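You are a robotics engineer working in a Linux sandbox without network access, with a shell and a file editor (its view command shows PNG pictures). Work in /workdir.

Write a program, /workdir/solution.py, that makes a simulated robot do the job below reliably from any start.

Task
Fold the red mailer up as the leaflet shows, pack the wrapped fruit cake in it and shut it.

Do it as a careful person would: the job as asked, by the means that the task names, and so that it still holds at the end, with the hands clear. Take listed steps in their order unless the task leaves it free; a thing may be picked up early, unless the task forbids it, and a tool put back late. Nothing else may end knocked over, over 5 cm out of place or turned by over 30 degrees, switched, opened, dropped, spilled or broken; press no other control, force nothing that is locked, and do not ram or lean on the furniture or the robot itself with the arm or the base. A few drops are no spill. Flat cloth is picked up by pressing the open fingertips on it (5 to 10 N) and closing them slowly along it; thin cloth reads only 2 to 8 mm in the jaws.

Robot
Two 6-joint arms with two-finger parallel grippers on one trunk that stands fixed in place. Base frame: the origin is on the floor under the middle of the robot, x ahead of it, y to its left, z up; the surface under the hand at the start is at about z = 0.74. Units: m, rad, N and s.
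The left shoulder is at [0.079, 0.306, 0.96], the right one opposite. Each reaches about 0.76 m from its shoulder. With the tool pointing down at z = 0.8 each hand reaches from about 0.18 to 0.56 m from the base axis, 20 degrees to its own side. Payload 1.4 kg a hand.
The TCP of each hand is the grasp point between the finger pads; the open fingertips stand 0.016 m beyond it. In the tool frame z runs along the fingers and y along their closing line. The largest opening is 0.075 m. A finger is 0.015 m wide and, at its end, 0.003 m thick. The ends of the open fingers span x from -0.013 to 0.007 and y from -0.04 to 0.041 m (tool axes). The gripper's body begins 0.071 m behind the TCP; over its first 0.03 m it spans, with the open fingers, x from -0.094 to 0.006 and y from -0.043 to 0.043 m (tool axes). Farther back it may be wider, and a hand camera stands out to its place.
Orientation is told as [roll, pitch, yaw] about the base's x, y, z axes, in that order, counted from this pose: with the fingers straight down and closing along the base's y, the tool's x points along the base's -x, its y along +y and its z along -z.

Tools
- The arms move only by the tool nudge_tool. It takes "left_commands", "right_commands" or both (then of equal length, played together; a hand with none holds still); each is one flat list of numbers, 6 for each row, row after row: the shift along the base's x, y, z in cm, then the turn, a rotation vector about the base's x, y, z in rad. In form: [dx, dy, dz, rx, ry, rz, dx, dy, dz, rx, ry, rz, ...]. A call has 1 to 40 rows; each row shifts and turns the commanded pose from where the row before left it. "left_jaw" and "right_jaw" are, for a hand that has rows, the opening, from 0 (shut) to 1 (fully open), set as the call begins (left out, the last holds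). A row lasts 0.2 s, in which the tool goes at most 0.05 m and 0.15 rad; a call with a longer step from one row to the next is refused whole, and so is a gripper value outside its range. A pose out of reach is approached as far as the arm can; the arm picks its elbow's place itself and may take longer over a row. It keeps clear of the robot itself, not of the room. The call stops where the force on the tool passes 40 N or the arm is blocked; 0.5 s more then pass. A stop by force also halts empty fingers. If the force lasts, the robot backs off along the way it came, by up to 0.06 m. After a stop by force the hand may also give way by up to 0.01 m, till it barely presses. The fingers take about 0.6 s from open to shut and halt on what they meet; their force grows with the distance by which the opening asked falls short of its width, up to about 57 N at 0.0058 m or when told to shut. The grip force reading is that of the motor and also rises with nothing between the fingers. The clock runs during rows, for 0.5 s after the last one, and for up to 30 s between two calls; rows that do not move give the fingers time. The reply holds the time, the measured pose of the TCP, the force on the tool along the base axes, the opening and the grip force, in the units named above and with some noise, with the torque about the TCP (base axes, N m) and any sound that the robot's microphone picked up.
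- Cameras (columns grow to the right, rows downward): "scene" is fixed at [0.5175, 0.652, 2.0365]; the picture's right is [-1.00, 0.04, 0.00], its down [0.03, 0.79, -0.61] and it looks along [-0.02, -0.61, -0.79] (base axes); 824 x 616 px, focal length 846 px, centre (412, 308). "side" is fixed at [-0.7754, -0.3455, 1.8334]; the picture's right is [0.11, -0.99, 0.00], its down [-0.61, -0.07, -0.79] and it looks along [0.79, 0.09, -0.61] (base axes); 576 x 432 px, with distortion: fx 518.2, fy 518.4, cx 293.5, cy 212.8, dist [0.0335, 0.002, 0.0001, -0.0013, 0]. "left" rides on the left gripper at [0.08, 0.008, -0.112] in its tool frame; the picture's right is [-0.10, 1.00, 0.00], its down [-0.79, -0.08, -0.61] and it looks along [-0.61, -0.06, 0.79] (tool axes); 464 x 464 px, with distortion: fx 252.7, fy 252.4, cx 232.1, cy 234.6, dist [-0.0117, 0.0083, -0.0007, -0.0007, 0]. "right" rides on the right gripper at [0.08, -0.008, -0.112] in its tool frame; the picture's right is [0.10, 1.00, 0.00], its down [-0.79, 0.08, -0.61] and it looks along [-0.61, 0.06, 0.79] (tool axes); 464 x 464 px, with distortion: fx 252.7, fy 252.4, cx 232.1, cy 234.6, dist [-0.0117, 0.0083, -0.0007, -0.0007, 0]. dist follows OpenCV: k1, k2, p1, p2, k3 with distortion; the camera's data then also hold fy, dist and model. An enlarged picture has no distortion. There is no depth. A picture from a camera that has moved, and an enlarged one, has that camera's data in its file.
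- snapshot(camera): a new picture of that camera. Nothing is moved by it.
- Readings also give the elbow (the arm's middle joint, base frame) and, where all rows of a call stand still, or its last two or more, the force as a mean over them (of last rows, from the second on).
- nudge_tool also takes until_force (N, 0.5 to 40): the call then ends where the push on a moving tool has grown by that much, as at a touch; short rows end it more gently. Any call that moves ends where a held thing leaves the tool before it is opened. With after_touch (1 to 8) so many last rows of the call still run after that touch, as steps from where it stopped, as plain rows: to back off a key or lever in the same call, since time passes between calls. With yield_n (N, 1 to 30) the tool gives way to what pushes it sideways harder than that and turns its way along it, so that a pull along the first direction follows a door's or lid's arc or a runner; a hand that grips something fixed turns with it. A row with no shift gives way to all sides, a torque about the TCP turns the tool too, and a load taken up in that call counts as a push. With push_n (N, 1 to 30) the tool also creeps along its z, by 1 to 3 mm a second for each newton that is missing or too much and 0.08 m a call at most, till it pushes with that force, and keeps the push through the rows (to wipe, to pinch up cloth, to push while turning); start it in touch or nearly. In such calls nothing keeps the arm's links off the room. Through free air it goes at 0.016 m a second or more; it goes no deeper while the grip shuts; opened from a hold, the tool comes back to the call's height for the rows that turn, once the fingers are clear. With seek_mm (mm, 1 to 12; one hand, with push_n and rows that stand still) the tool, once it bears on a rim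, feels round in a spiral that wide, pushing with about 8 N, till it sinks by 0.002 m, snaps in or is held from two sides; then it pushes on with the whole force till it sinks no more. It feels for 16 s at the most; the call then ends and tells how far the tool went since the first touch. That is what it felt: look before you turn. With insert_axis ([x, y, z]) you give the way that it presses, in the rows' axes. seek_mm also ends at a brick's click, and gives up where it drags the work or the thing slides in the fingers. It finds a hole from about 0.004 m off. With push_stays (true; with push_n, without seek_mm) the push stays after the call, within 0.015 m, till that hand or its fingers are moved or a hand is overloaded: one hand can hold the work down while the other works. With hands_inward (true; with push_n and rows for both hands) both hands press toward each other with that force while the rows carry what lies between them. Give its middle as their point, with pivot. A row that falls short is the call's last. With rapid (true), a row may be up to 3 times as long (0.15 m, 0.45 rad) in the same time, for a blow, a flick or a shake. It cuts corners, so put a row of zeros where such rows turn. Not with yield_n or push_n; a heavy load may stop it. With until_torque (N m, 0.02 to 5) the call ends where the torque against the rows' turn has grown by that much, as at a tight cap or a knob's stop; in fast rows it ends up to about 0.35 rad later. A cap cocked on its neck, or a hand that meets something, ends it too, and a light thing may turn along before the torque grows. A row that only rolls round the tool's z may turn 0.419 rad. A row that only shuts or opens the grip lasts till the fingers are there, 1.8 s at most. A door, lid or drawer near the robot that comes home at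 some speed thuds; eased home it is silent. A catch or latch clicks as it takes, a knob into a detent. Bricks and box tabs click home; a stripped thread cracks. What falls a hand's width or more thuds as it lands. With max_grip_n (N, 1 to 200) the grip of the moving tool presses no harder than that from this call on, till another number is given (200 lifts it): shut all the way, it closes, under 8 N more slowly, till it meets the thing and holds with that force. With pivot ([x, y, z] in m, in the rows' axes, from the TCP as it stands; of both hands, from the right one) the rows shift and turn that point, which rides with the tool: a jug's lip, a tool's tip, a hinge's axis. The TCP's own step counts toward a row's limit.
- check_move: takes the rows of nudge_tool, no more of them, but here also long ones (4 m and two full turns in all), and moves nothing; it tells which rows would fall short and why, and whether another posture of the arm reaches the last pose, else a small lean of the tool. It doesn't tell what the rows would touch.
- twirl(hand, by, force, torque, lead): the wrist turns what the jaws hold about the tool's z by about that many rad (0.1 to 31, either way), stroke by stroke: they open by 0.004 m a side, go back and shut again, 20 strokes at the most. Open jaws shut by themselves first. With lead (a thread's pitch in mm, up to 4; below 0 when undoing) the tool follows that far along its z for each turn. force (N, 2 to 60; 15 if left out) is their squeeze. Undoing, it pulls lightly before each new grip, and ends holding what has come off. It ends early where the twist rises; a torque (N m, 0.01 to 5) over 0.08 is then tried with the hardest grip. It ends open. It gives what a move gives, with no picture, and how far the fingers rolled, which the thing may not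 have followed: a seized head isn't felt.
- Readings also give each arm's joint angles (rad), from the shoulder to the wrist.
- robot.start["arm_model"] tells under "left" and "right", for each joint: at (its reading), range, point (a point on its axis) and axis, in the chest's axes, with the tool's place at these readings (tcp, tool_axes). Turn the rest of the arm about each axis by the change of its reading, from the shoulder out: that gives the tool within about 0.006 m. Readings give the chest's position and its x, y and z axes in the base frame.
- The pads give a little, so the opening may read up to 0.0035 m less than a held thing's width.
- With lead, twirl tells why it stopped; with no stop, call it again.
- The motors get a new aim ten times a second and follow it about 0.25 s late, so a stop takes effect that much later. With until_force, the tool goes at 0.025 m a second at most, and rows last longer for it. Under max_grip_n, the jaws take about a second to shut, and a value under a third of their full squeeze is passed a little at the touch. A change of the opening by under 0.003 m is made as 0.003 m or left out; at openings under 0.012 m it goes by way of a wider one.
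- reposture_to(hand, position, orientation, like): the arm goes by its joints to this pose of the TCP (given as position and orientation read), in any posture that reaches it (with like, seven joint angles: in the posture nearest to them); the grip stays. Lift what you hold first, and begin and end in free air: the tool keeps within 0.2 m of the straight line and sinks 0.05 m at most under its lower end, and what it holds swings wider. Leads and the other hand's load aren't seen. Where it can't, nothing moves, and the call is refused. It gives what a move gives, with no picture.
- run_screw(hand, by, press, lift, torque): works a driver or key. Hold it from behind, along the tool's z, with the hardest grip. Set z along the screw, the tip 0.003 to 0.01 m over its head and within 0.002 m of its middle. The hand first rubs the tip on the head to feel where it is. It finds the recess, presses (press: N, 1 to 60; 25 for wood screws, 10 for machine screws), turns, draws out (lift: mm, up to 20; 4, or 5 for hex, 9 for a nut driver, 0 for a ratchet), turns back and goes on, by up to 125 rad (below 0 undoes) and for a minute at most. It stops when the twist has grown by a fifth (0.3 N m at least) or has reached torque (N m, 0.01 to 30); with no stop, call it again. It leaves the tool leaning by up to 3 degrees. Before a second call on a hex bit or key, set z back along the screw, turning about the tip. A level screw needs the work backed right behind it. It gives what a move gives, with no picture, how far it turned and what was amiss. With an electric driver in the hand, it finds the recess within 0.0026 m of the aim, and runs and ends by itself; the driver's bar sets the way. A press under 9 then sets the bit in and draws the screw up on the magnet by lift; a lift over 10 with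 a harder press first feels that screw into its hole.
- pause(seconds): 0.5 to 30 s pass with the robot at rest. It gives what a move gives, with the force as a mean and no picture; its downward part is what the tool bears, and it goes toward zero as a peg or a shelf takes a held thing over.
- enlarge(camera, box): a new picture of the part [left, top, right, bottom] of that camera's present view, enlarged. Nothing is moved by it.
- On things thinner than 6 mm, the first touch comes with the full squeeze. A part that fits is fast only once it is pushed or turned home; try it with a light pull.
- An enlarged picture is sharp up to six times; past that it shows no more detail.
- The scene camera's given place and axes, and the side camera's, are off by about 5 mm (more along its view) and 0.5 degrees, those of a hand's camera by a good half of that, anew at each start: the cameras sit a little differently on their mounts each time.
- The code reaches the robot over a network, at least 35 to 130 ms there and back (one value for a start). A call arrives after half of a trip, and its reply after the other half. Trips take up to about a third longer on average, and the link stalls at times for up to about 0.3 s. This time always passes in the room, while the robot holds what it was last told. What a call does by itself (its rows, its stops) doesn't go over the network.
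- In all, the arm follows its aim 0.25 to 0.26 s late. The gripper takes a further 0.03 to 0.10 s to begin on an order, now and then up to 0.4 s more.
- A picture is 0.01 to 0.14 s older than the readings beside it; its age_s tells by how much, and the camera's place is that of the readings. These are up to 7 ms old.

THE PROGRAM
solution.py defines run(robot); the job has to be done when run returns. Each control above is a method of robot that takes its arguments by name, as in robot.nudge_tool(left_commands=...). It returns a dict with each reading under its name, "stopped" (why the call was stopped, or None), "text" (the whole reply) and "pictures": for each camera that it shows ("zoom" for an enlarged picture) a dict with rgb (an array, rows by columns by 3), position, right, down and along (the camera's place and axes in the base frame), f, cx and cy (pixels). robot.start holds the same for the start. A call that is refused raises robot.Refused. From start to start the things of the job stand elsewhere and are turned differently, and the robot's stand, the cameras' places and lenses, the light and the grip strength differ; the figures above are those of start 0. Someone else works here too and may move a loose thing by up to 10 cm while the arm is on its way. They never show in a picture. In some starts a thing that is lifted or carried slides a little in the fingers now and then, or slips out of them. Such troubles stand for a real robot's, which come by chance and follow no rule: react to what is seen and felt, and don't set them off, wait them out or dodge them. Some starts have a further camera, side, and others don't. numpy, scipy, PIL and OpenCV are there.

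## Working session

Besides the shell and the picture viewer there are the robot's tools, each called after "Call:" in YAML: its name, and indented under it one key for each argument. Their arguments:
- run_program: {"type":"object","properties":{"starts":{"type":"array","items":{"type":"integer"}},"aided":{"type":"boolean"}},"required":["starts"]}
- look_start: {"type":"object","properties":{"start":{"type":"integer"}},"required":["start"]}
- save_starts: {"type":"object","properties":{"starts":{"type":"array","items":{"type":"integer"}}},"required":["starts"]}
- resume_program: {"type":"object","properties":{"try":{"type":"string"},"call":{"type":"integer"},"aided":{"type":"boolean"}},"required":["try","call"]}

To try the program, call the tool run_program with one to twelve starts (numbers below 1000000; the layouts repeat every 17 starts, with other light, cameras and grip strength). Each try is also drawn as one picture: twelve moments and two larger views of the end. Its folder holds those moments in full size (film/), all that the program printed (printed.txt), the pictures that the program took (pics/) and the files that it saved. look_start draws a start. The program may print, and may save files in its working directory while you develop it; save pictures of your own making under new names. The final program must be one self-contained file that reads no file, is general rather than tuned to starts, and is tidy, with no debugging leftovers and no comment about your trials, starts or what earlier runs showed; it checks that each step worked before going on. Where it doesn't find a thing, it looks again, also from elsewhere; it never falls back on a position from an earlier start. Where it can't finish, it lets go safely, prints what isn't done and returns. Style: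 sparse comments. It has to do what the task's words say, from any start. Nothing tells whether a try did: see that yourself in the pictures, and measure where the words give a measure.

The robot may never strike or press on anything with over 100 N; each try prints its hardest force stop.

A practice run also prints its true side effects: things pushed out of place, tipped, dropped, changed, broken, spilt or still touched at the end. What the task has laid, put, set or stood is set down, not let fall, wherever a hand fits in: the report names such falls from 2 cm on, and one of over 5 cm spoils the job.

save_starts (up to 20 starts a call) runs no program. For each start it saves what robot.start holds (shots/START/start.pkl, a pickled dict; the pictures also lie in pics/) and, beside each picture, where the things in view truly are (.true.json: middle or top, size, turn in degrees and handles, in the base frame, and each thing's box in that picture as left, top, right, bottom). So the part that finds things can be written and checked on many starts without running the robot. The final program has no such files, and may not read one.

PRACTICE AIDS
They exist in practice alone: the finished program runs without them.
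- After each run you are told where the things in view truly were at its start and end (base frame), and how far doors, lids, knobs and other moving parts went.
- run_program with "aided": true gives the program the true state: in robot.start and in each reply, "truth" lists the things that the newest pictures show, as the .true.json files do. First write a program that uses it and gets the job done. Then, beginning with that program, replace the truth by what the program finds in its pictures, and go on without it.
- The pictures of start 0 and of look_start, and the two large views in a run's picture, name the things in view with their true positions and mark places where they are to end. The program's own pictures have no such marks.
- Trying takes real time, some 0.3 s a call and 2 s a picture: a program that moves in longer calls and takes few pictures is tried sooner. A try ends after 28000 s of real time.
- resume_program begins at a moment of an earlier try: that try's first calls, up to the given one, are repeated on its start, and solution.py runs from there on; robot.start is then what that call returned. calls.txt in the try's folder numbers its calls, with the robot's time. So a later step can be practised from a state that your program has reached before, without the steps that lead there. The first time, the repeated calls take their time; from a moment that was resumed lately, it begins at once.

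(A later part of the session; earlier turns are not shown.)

```bash
cd /workdir && grep -v "^   cake" runs/078_start11/log.txt | sed -n '18,150p' | cut -c1-230
```

```text
   touch r[396 -229 4] e[0 1 3] F[0 0 5] w0.0
   press r[395 -229 2] e[0 1 -1] F[0 1 15] w0.0
   dragged l[421 235 2] e[14 -3 0] F[4 -4 12] w0.0 r[400 -181 3] e[-7 -3 1] F[-2 -5 9] w0.0 box[415 14 -3]/0
look #97 bad 0.000 [415 15 -4] err [1.8 1.4 -0.6]
> slide #97 t159
   touch l[430 222 3] e[0 -1 2] F[0 0 5] w0.0
   press l[430 222 3] e[0 0 0] F[0 0 14] w0.0
   touch r[400 -192 4] e[0 1 3] F[0 0 5] w0.0
   press r[401 -191 3] e[0 2 0] F[1 2 16] w0.0
   dragged l[418 233 2] e[11 -5 0] F[4 -4 12] w0.0 r[402 -180 3] e[-5 -2 1] F[-2 -6 9] w0.0 box[412 21 -2]/0
look #119 bad 0.000 [412 22 -3] err [1.7 1.0 -0.4]
cal 15/16 [435.8 -167.4 -29.4] [411.4 21.7 -2.9] true [405.  33.  -1.] rms 0.73
room -1.5 308 [407 42 -2] [386 -12 2] [386 -12 2]
look #167 bad 0.000 [413 21 -3] err [1.2 -0.5 0.0]
> fold_front_wall 1 156 #167 t263
   touch r[19 15 3] e[-1 0 2] F[1 -1 4] w0.0
   press r[18 11 -3] e[-2 -4 -4] F[-1 -1 24] w0.0
   edge l[-123 82 -20] e[0 4 0] F[-10 0 6] w0.0
   TROUBLE arc stopped in row 2 (right hand): the force on the tool passed its limit at 40 N (the readings are from after the stop); the commanded pose is now the measured one l[-126 84 -21] e[0 0 0] F[0 0 0] w0.0
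Trying again: stopped in row 2 (right hand): the force on the tool passed its limit at 40 N (the readings are from after the stop); the commanded pose is now the measured one
look #191 bad 0.000 [413 22 -3] err [1.0 0.2 0.5] fr=0(1) Lfe=1(0) Rfe=1(0) Ro=-5(0)
> fold_front_wall 1 156 #191 t301
   touch r[20 6 2] e[0 -9 1] F[1 -4 12] w0.0
   press r[15 0 -8] e[-5 -15 -9] F[0 -4 30] w0.0
   edge l[-122 81 -21] e[1 3 -1] F[-11 1 7] w0.0
   arc l[-23 82 31] e[-6 4 3] F[-5 1 16] w0.0 Rfe=-16 fr=143 Lfe=-16
   off l[-74 77 50] e[4 -1 1] F[1 1 -1] w0.0 Rfe=-13 fr=87 Lfe=-13
   front done l[-74 77 111] e[4 -1 1] F[1 1 -1] w0.0 r[18 8 100] e[-2 -7 -10] F[2 1 0] w0.0 box[-1 2 -1]/0
look #214 bad 0.000 [414 23 -4] err [1.9 -0.1 0.2] fr=88(87) Lfe=-13(-13) Rfe=-13(-13) Ro=-5(0)
> slide #214 t351
   carried l[-88 -4 28] e[4 -1 2] F[-1 1 0] w2.3 box[-22 -35 6]/0
   let go l[-90 9 100] e[5 0 1] F[0 0 -1] w28.1
look #234 bad 0.000 [392 -11 2] err [1.5 -0.9 -0.1] Ro=-6(0)
> break_back_crease 1 #234 t378
   touch r[94 -62 3] e[-1 -7 1] F[-6 -3 18] w0.0 box[4 1 -1]/0
   press r[88 -67 -7] e[-7 -12 -10] F[-6 -3 35] w0.0
   swung l[26 54 135] e[2 4 -3] F[-9 1 -10] w2.7 box[42 6 -5]/57 Ro=2 fr=52 ba=56 <the right wrist leant on something, up to 8 N>
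   eased l[-20 53 95] e[10 3 -1] F[2 3 -1] w2.3 box[21 4 -3]/33 fr=74 ba=33 <the right wrist leant on something, up to 7 N>
   released r[84 -137 140] e[-1 -7 -10] F[2 1 0] w0.0 box[19 3 -2]/33 Ro=1
   lowered l[-58 48 28] e[4 -2 2] F[1 0 2] w2.3 box[5 2 -1]/0 fr=87 ba=25
   let go l[-62 100 134] e[4 -1 0] F[-2 0 -1] w74.9 box[10 2 -1]/24 fr=85
look #262 bad 0.000 [398 -9 2] err [-3.6 -0.7 0.5] fl=23(0) fr=86(85) ba=20(24)
> break_back_crease 1 #262 t429
   touch r[94 -61 3] e[-1 -6 1] F[-7 -4 17] w0.0 box[19 3 -1]/21 Ro=3 fr=64 ba=21
   press r[88 -67 -8] e[-7 -12 -10] F[-7 -3 37] w0.0
   swung l[62 55 162] e[3 5 -13] F[-7 -4 -18] w4.2 box[77 15 -15]/55 Ro=11 fr=45 Rbe=15 ba=52 Rw=7 li=3 <the right wrist leant on something, up to 11 N>
   eased l[14 53 130] e[9 3 -3] F[4 3 -1] w2.7 box[47 13 -5]/42 Ro=8 fr=64 Rbe=10 ba=41 Rw=4 li=2 <the right wrist leant on something, up to 6 N>
   released r[84 -137 142] e[-1 -7 -8] F[0 0 -1] w0.0 box[47 8 -3]/38 Ro=1 fr=69 Rbe=5 ba=34
   lowered l[-38 48 74] e[6 -2 1] F[1 0 0] w2.7 box[24 5 -1]/13 Ro=4 fr=73 ba=25 Rw=1
   let go l[-45 99 181] e[5 -2 0] F[0 1 -1] w74.9 box[28 6 0]/24 Ro=1 li=0
look #290 bad 0.000 [423 -2 2] err [-2.9 -0.6 -0.3] fl=23(0) fr=75(73) ba=20(24)
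> slide #290 t481
   carried l[-82 31 72] e[4 -1 -1] F[1 -1 0] w2.3 box[-16 -5 -1]/19 fr=55 ba=22
   let go l[-100 45 144] e[4 1 0] F[0 0 -2] w28.5 box[-19 -4 -1]/22 fr=67
look #310 bad 0.000 [401 -8 1] err [-2.6 -0.8 0.3] fl=21(0)
> break_back_crease 1 #310 t510
   touch r[93 -62 2] e[-2 -7 0] F[-7 -4 18] w0.4 box[21 3 -1]/18 Ro=3 fr=50 ba=18
   press r[87 -67 -8] e[-8 -12 -10] F[-7 -2 36] w0.0
   swung l[44 52 163] e[-5 2 -13] F[-8 -2 -22] w3.0 box[65 11 -7]/58 Ro=7 fr=34 Rbe=10 ba=55 Rw=6 li=3 <the right wrist leant on something, up to 6 N>
   eased l[4 53 133] e[9 3 -1] F[5 1 -4] w2.7 box[46 10 -1]/48 Ro=5 fr=41 Rbe=7 ba=48 Rw=1 li=0 <the right wrist leant on something, up to 5 N>
   released r[82 -138 141] e[-3 -8 -9] F[0 0 -1] w0.0 box[46 8 0]/39 Ro=1 fr=51 Rbe=6 ba=33
   lowered l[-50 50 70] e[3 0 1] F[1 -1 0] w2.7 box[21 4 0]/16 ba=25
   let go l[-88 99 172] e[4 -2 0] F[0 0 -1] w74.9 box[25 4 0]/25 fr=55
look #338 bad 0.000 [422 -4 2] err [-3.7 -1.0 0.6] fl=24(0) fr=57(55) ba=21(25)
> slide #338 t562
   touch l[418 204 3] e[3 0 2] F[0 0 2] w0.0 box[419 -3 1]/1 fr=58 Lfe=-11
   press l[417 203 1] e[2 -1 -1] F[-1 0 10] w0.0 Rfe=-11 fr=61
   touch r[428 -219 1] e[0 -7 0] F[-3 1 21] w0.0 Ro=-1
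   press r[426 -219 0] e[-2 -7 -3] F[-3 2 28] w0.0
   dragged l[385 194 1] e[6 -2 -1] F[5 1 8] w0.0 r[416 -223 -1] e[23 -3 -3] F[6 2 18] w0.0 box[408 -5 3]/0 Rfe=-9 Lfe=-8
look #360 bad 0.000 [404 -9 2] err [2.2 -0.8 -0.0]
> break_back_crease 1 #360 t596
   touch r[96 -63 3] e[1 -8 1] F[-6 -4 15] w0.0 box[1 1 -1]/4 Ro=0 fr=56 ba=4
   press r[89 -68 -7] e[-6 -13 -10] F[-6 -3 34] w0.0
   swung l[22 50 138] e[9 0 -2] F[1 -2 -15] w2.3 box[43 3 -2]/68 fr=13 Rbe=4 ba=67
   eased l[-32 49 98] e[9 -1 1] F[4 1 -2] w2.3 box[17 3 -1]/40 fr=40 ba=40
   released r[83 -139 142] e[-2 -9 -8] F[3 0 0] w0.0
   lowered l[-69 49 24] e[5 -1 1] F[0 1 1] w2.3 box[2 2 0]/4 fr=56 ba=31
   let go l[-121 99 120] e[5 -1 2] F[0 0 0] w74.9 box[2 3 -1]/1 fr=51
look #388 bad 0.000 [407 -7 2] err [1.9 -0.8 0.7] fr=52(51) ba=27(31)
> crease_back_wall 1 150 #388 t647
   touch r[-2 -213 0] e[-2 -8 0] F[1 0 16] w0.0 Rfe=-8
   press r[-6 -215 -4] e[-6 -10 -4] F[2 -1 30] w0.0
   under l[278 57 63] e[6 2 2] F[0 2 1] w0.0 box[-2 0 -1]/4 Rfe=-4
   arc l[-36 54 140] e[3 -1 1] F[2 -1 2] w0.0 box[-2 0 -1]/0 Rfe=-7 ba=121 Lfe=-6 li=9
   slid l[27 54 50] e[-11 -1 2] F[-2 1 4] w0.0 Rbe=2 ba=129 li=1
   pressed l[16 53 38] e[-3 -2 7] F[0 -1 20] w0.0 Rbe=-7 ba=141 Lbe=-7
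   off l[122 53 196] e[3 -2 1] F[1 0 1] w0.0 box[-5 0 0]/0 Ro=-1 Rbe=-13 ba=88 Lbe=-13
look #414 bad 0.000 [405 -7 2] err [2.1 0.3 0.3] ba=85(87) Lbe=-11(-13) Rbe=-13(-13)
> park_cake #414 t708
   shifted l[138 -253 36] e[4 -2 4] F[1 0 -2] w55.1 cake[131 -249 156]/1 Rfe=-9 Lfe=-10
   left cake l[115 -242 110] e[5 -1 0] F[2 -2 -1] w74.9 cake[127 -249 156]/0
look #439 bad 0.000 [402 -7 3] err [1.9 -0.6 0.1]
> fold_ear 1 1 160 #439 t752
   touch r[-2 -215 0] e[-2 -10 0] F[0 0 15] w0.0 box[-2 1 0]/0
   press r[-7 -216 -5] e[-7 -11 -5] F[1 1 31] w0.0
   at ear l[104 148 14] e[4 0 1] F[-2 0 1] w0.0
   ear l[54 72 39] e[8 -1 4] F[-2 2 2] w0.0 ba=64 Lbe=148
   off l[2 171 73] e[4 -3 1] F[1 0 -1] w0.0 Lbe=89
look #461 bad 0.000 [402 -7 3] err [1.9 -0.8 0.1] ba=64(66) Lbe=90(89)
> fold_ear -1 1 160 #461 t803
   touch l[-6 61 4] e[4 -1 2] F[0 0 3] w0.0 ba=66
   press l[-8 61 2] e[2 -1 -2] F[0 0 10] w0.0 Rfe=-6 ba=67 Lfe=-6
   at ear r[102 -159 3] e[-2 -11 -7] F[0 0 -1] w0.0
   ear r[58 -85 30] e[-2 -12 -8] F[-2 -3 1] w0.0 Rbe=147 ba=58
   off r[8 -182 76] e[-1 -9 -7] F[2 0 -2] w0.0 Rbe=88 ba=65
look #483 bad 0.000 [402 -6 3] err [1.4 -0.1 0.0] ba=64(65) Rbe=91(88)
> fold_ear 1 1 155 #483 t855
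   touch r[-3 -215 1] e[-3 -10 0] F[0 0 15] w0.0 Rfe=-8 Lfe=-9
   press r[-6 -217 -4] e[-6 -12 -5] F[3 0 31] w0.0
   at ear l[-113 140 19] e[6 -2 1] F[0 0 0] w0.0
   ear l[-66 73 42] e[1 0 1] F[1 -1 0] w0.0 box[15 -1 -4]/0 Rfe=-5 fr=35 Lfe=156
   off l[-56 130 120] e[6 -3 1] F[0 0 -1] w0.0 Lfe=94
look #505 bad 0.000 [418 -8 -1] err [1.8 -0.1 0.0] fr=35(35) Lfe=92(94)
> fold_ear -1 1 155 #505 t907
   touch l[-7 63 4] e[3 1 2] F[-1 0 2] w0.0 ba=66
   press l[-8 63 2] e[2 1 -2] F[-1 0 13] w0.0 Rfe=-3 fr=37
   at ear r[-124 -152 6] e[-2 -10 -7] F[0 0 1] w0.0
   ear r[-80 -86 31] e[-2 -12 -7] F[2 -1 0] w0.0 box[8 5 5]/0 Rfe=159 fr=25 ba=68
   off r[-77 -143 112] e[-2 -10 -8] F[-1 0 -1] w0.0 Rfe=95 fr=34
look #527 bad 0.001 [428 -4 4] err [2.6 -1.2 0.2] fr=33(34) Rfe=99(95) Ro=-5(0)
> slide #527 t960
   touch l[416 202 2] e[4 -1 2] F[1 0 3] w0.0
   press l[416 202 1] e[4 -2 -1] F[0 0 8] w0.0
   touch r[442 -222 1] e[-2 -10 0] F[-3 0 18] w0.0
   press r[441 -222 0] e[-2 -11 -3] F[-3 1 27] w0.0
   dragged l[387 193 1] e[9 -3 -2] F[5 2 10] w0.0 r[420 -224 0] e[26 -4 -3] F[7 1 15] w0.0 box[409 -6 5]/0
look #549 bad 0.000 [408 -10 4] err [2.2 -1.0 0.7] Ro=-6(0)
> crease_side 1 #549 t992
   TROUBLE None an arm fell short of its aim l[-127 66 78] e[0 0 0] F[0 1 12] w31.9 box[-2 1 -1]/0 <left hand out of reach, approached as far as the arm can: row 10 (row 10: the arm would meet the robot's body; short by 0.022 m an
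Trying again: an arm fell short of its aim
   TROUBLE None an arm fell short of its aim l[-140 62 89] e[0 0 0] F[10 4 -4] w52.1 <left hand out of reach, approached as far as the arm can: row 2 (row 2: the arm would meet the robot's body; short by 0.004 m and 0.0 rad)>
look #566 bad 0.000 [407 -10 4] err [2.0 -0.4 0.6] fr=33(35) Lo=-4(0) Ro=-6(0) Rr=5(0)
```

```bash
cd /workdir && wc -l k1.py f1.py p1.py p2.py p3.py f2.py p4.py j1.py dev.py && mkdir -p old/ctx12 && cp k1.py f1.py p1.py p2.py p3.py f2.py p4.py j1.py dev.py old/ctx12/ && cat k1.py
```

```text
  308 k1.py
  363 f1.py
  147 p1.py
   90 p2.py
  141 p3.py
  157 f2.py
  153 p4.py
  235 j1.py
  121 dev.py
 1715 total
"""Folds the red mailer, packs the fruit cake and shuts the lid.

Hand poses are those of the fingertips, in mm and degrees, in the mailer's frame:
origin on the table under the middle of its floor, x toward the lid, y to the left.
"""
from contextlib import suppress
from itertools import takewhile

import cv2
import numpy as np
from scipy import ndimage
from scipy.optimize import least_squares
from scipy.spatial.transform import Rotation

LEFT, RIGHT = 1, -1
SIDES = (LEFT, RIGHT)
NAME = {LEFT: 'left', RIGHT: 'right'}
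JOINTS = [0, 1, 3, 4, 5, 6]
STIFFNESS = np.array([250, 300, 350, 22, 14, 10.0])
ARM_ERRORS = np.r_[np.radians([3] * 6), 2, 2, 2, np.radians([0.4] * 3), 2.5, 2.5, 5, np.radians([0.3] * 3), 0.005]
STRETCHED = np.array([0, 0, np.pi / 2, 0, np.pi / 2, 0])
DOWN = np.diag([-1.0, 1, -1])
X, Y, Z = np.eye(3)
TIP = 16.0
JAWS = 75.0
TABLE = 740.0
BASE = np.zeros(3)
SHIFT = 0.5


class Trouble(Exception):
    pass


def rot(vector):
    return cv2.Rodrigues(np.array(vector, float))[0]


def turn(axis, degrees):
    return rot(np.asarray(axis) * np.radians(degrees))


def rotvec(matrix):
    return Rotation.from_matrix(matrix).as_rotvec()


def heading(degrees):
    return turn(Z, degrees)[:, 0]


def hand(side, boom, lean=0.0, toward=90.0):
    """Tool axes with the camera boom at an azimuth and the hand leaning toward another; mirrored for RIGHT."""
    return turn(heading(side * toward + 90), lean) @ turn(Z, side * boom - 180) @ DOWN


def at(side, x, y, z):
    return np.array([x, side * y, z], float)


def unit(vector):
    return np.asarray(vector, float) / np.linalg.norm(vector)


def push(force, offset):
    """The wrench of a force that the hand exerts at an offset from its fingertips."""
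    return np.r_[force, np.cross(np.asarray(offset) / 1000, force)]


def picture_axes(picture):
    return Rotation.from_matrix(np.array([picture[k] for k in ('right', 'down', 'along')]).T).as_matrix()


class Arm:
    """Kinematics in the base frame (mm), with the joint offsets that the calibration finds."""

    def __init__(self, start, side):
        model, chest = start['arm_model'][NAME[side]], np.array(start['chest position'])
        axes = np.array(model['axis'])[JOINTS]
        self.zero = np.array(model['at'])[JOINTS]
        self.limits = np.array(model['range'])[JOINTS]
        self.points = (np.array(model['point'])[JOINTS] + chest) * 1000
        self.axes = axes / np.linalg.norm(axes, axis=1)[:, None]
        self.tcp = (np.array(model['tcp']) + chest) * 1000
        self.tool = Rotation.from_matrix(np.array(model['tool_axes']).T).as_matrix()
        picture = start['pictures'][NAME[side]]
        self.eye = self.tool.T @ (np.array(picture['position']) * 1000 - self.tcp) - TIP * Z
        self.gaze = self.tool.T @ picture_axes(picture)
        self.tcp, self.tool, self.points, self.axes = self.chain(STRETCHED)
        self.zero = STRETCHED
        self.correct(np.zeros(len(ARM_ERRORS)))

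    def correct(self, errors):
        self.errors = errors
        self.offsets, self.shift, tilt, self.mount, twist, (self.depth,) = np.split(errors * ARM_ERRORS, [6, 9, 12, 15, 18])
        self.tilt, self.twist = rot(tilt), rot(twist)

    def chain(self, q):
        R, t, points, axes = np.eye(3), np.zeros(3), [], []
        for point, axis, angle in zip(self.points, self.axes, q - self.zero):
            point, axis = R @ point + t, R @ axis
            points.append(point)
            axes.append(axis)
            step = rot(axis * angle)
            R, t = step @ R, step @ (t - point) + point
        return R @ self.tcp + t, R @ self.tool, np.array(points), np.array(axes)

    def pose(self, readings):
        """Where the fingertips truly are, and the tool's axes."""
        tcp, R = self.chain(readings + self.offsets)[:2]
        return self.points[0] + self.shift + self.tilt @ (tcp + TIP * R[:, 2] - self.points[0]), self.tilt @ R

    def camera(self, readings):
        tip, R = self.pose(readings)
        return tip + R @ (self.eye + self.gaze @ self.mount), R @ self.twist @ self.gaze

    def give(self, q, wrench):
        """How far the soft joints yield while the fingertips exert a wrench."""
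        tcp, R, points, axes = self.chain(q)
        return (np.cross(axes, (tcp + TIP * R[:, 2] - points) / 1000) @ wrench[:3] + axes @ wrench[3:]) / STIFFNESS

    def posture(self, tip, R):
        """Joint angles that put the fingertips there, or None."""
        P, sign = self.points, np.sign(self.axes.sum(1))
        knuckle = np.array([P[4, 0], P[0, 1], P[5, 2]])
        whole = R @ self.tool.T
        wrist = tip - R[:, 2] * TIP - whole @ (self.tcp - knuckle) - P[0]
        swing = np.arctan2(wrist[1], wrist[0])
        pitch, yaw, roll = Rotation.from_matrix(rot(-swing * Z) @ whole).as_euler('YZX')
        upper, fore, last = (complex(v[2], v[0]) for v in (P[2] - P[1], P[3] - P[2], knuckle - P[3]))
        span = complex(wrist[2] + P[0, 2] - P[1, 2], np.hypot(*wrist[:2]) + P[0, 0] - P[1, 0]) - last * np.exp(1j * pitch)
        cosine = (abs(span) ** 2 - abs(upper) ** 2 - abs(fore) ** 2) / (2 * abs(upper) * abs(fore))
        if abs(cosine) > 0.985:
            return None
        elbow = np.arccos(cosine) - np.angle(fore / upper)
        shoulder = np.angle(span / (upper + fore * np.exp(1j * elbow)))
        return sign * [swing, shoulder, elbow, (pitch - shoulder - elbow + np.pi) % (2 * np.pi) - np.pi, yaw, roll] + STRETCHED

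    def solve(self, tip, R):
        """The readings at which the fingertips are truly there, or None."""
        q = self.posture(self.points[0] + (tip - self.shift - self.points[0]) @ self.tilt, self.tilt.T @ R)
        return q - self.offsets if q is not None and self.margin(q - self.offsets) > 0.03 else None

    def joints_of(self, picture):
        R = picture_axes(picture) @ self.gaze.T
        return self.posture(np.array(picture['position']) * 1000 - R @ self.eye, R)

    def margin(self, q):
        return min((q - self.limits[:, 0]).min(), (self.limits[:, 1] - q).min())


def mirrored(points):
    return [(x, -y) for x, y in points]


def symmetric(points):
    return points + mirrored(points)[::-1]


def blank():
    """The panels of the die-cut card: parent, a point of the crease, the crease's axis, outline. The floor can rock on the table."""
    panels = {
        'floor': (None, (61.5, 0), Y, symmetric([(-61.5, 108.2), (61.5, 108.2)])),
        'front': ('floor', (-61.5, 0), Y, symmetric([(-114, 3), (-118, 9), (-124, 10.6), (-124, 105), (-61.5, 105)])),
        'back': ('floor', (61.5, 0), -Y, symmetric([(61.5, 105), (124.6, 105)])),
        'lid': ('back', (124.6, 0), -Y, symmetric([(124.6, 96.6), (243.6, 96.6)])),
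        'flap': ('lid', (243.6, 0), -Y, symmetric([(243.6, 91.6), (277, 91.6), (286, 90), (293, 85), (297.5, 78), (299, 70)])),
    }
    ear = [(64.3, 105), (64.3, 157), (68, 161), (106.5, 161), (120.3, 136), (122, 105)]
    inner = [(58.7, 178), (55.8, 237.5), (44, 237.5), (42, 240.5), (22, 240.5), (20, 237.5)]
    wing = [(127, 96.6), (128, 104), (133, 115), (143, 126), (158, 138), (177, 149.7), (218, 149.7), (236.5, 96.6)]
    for s in SIDES:
        for name, parent, crease, outline in (
                ('front ear', 'front', 105, [(-x, y) for x, y in ear]),
                ('back ear', 'back', 105, ear),
                ('outer', 'floor', 108.2, [(-62.7, 108.2), (-62.7, 171.3), (62.7, 171.3), (62.7, 108.2)]),
                ('rim', ('outer', s), 171.3, [(-58.7, 171.3), (-58.7, 178), (58.7, 178), (58.7, 171.3)]),
                ('inner', ('rim', s), 178, inner + [(-x, y) for x, y in inner[::-1]]),
                ('wing', 'lid', 96.6, wing)):
            panels[name, s] = (parent, (0, s * crease), s * X, outline if s > 0 else mirrored(outline))
    return panels


PANELS = blank()
CARD = 3.0


def placement(panel, angles):
    """Rotation and shift that take a point of the flat card to where the folds have brought it."""
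    parent, crease, axis, _ = PANELS[panel]
    R, t = placement(parent, angles) if parent else (np.eye(3), np.zeros(3))
    fold, crease = turn(axis, angles.get(panel, 0)), np.r_[crease, CARD / 2]
    return R @ fold, R @ (crease - fold @ crease) + t


def on(panel, point, angles):
    R, t = placement(panel, angles)
    return np.asarray(point, float) @ R.T + t


class Hands:
    """Moves both hands along paths given in the mailer's frame."""

    def __init__(self, robot, start):
        self.robot, self.reply, self.clicks = robot, robot.start, 0
        self.angles = dict.fromkeys(PANELS, 0.0)
        self.arms = {s: Arm(start, s) for s in SIDES}
        self.origin, self.axes = TABLE * Z, np.eye(3)
        self.sync()

    def read(self, side, what):
        return self.reply[f'{NAME[side]}_{what}']

    def joints(self, side):
        return np.array(self.read(side, 'joint angles'))[JOINTS]

    def opening(self, side):
        return self.read(side, 'opening') * 1000

    def tip(self, side):
        tip, R = self.arms[side].pose(self.joints(side))
        return self.axes.T @ (tip - self.origin), self.axes.T @ R

    def sync(self):
        self.sent = {s: (np.array(self.read(s, 'position')) * 1000,
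                         Rotation.from_euler('xyz', self.read(s, 'orientation')).as_matrix() @ DOWN) for s in SIDES}
        self.aim_here()

    def aim_here(self):
        self.aim = {s: (*self.tip(s), np.zeros(6)) for s in SIDES}

    def set_frame(self, pose):
        origin, axes = np.r_[pose[:2], TABLE], turn(Z, pose[2])
        change, shift = axes.T @ self.axes, axes.T @ (self.origin - origin)
        self.aim = {s: (change @ p + shift, change @ R, np.r_[change @ w[:3], change @ w[3:]])
                    for s, (p, R, w) in self.aim.items()}
        self.origin, self.axes = origin, axes

    def solve(self, side, point, R, slack=0):
        """Joint readings for a pose, or None; the hand may turn by the slack to get there."""
        arm, point = self.arms[side], self.origin + self.axes @ point
        across = unit(np.cross(point - arm.points[0], Z))
        turns = ((0, Z), *((sign * angle, axis) for angle in range(2, slack + 1, 2)
                           for axis in (across, np.cross(across, Z), Z) for sign in (1, -1)))
        found = (arm.solve(point, turn(axis, angle) @ self.axes @ R) for angle, axis in turns)
        return next((q for q in found if q is not None), None)

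    def reaches(self, side, *path):
        """Whether the arm gets to all these poses, and a little beyond."""
        beyond = self.origin - self.arms[side].points[0]
        return all(self.solve(side, point + spare * unit(point + beyond @ self.axes), R) is not None
                   for point, R in path for spare in (0, 6))

    def postures(self, side, start, goal, count):
        """Joint angles along a straight move, or along a move by the joints where that leaves the arm's reach."""
        (p0, R0), (p, R) = start, goal
        spin, shares = rotvec(R @ R0.T), np.arange(count + 1) / count
        angles = [self.solve(side, p0 + f * (p - p0), rot(f * spin) @ R0, 18) for f in shares]
        if angles[-1] is None:
            raise Trouble(f'the {NAME[side]} hand cannot reach {np.round(p)}')
        if any(q is None for q in angles[1:]):
            first = self.joints(side) if angles[0] is None else angles[0]
            angles = [first + f * (angles[-1] - first) for f in shares]
        return zip(shares[1:], angles[1:])

    def rows(self, side, path, step):
        arm, rows, sent, (p0, R0, w0) = self.arms[side], [], self.sent[side], self.aim[side]
        for p, R, *wrench in path:
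            p, R = p0 if p is None else np.array(p, float), R0 if R is None else R
            w = np.r_[wrench[0], 0, 0, 0][:6] if wrench else np.zeros(6)
            count = int(max(np.linalg.norm(p - p0) / step, np.linalg.norm(rotvec(R @ R0.T)) / min(0.13, step / 120),
                            np.linalg.norm((w - w0)[:3]) / 5)) + 1
            for f, q in self.postures(side, (p0, R0), (p, R), count):
                load = ((w0 + f * (w - w0)).reshape(2, 3) @ self.axes.T).ravel()
                new = arm.chain(q + arm.give(q, load))[:2]
                row = np.r_[(new[0] - sent[0]) / 10, rotvec(new[1] @ sent[1].T)]
                parts = int(max(np.linalg.norm(row[:3]) / 4.9, np.linalg.norm(row[3:]) / 0.148)) + 1
                rows += [(row / parts).tolist()] * parts
                sent = new
            p0, R0, w0 = p, R, w
        return rows, sent, (p0, R0, w0)

    def move(self, paths, step=40, hold=0, jaws=None, force=200, carrying=False):
        """Runs a path of (point, axes[, wrench]) for one hand or both; None keeps the point or axes."""
        plans = {s: self.rows(s, path, step) for s, path in paths.items()}
        count = max(len(plan[0]) for plan in plans.values()) + hold
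        options = {} if jaws is None else {'max_grip_n': force, **{f'{NAME[s]}_jaw': jaws / JAWS for s in paths}}
        for s, (_, sent, aim) in plans.items():
            self.sent[s], self.aim[s] = sent, aim
        for first in range(0, count, 40):
            for s, (rows, _, _) in plans.items():
                options[f'{NAME[s]}_commands'] = sum((rows + [[0.0] * 6] * count)[first:min(count, first + 40)], [])
            self.reply, options = self.robot.nudge_tool(**options), {}
            self.clicks += self.reply['text'].count('click')
            if self.reply['stopped'] or 'out of reach' in self.reply['text']:
                aims = dict(self.aim)
                self.sync()
                if 'left the tool' in self.reply['text'] and not carrying:
                    return self.move({s: [aims[s]] for s in SIDES}, step=10, hold=hold, carrying=True)
                raise Trouble(self.reply['stopped'] or 'an arm fell short of its aim')

    def go(self, side, *path, **options):
        self.move({side: path}, **options)

    def grip(self, side, opening, force=200, hold=4):
        self.go(side, self.aim[side], jaws=opening, force=force, hold=hold)

    def wait(self, seconds):
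        self.reply = self.robot.pause(seconds=seconds)
```

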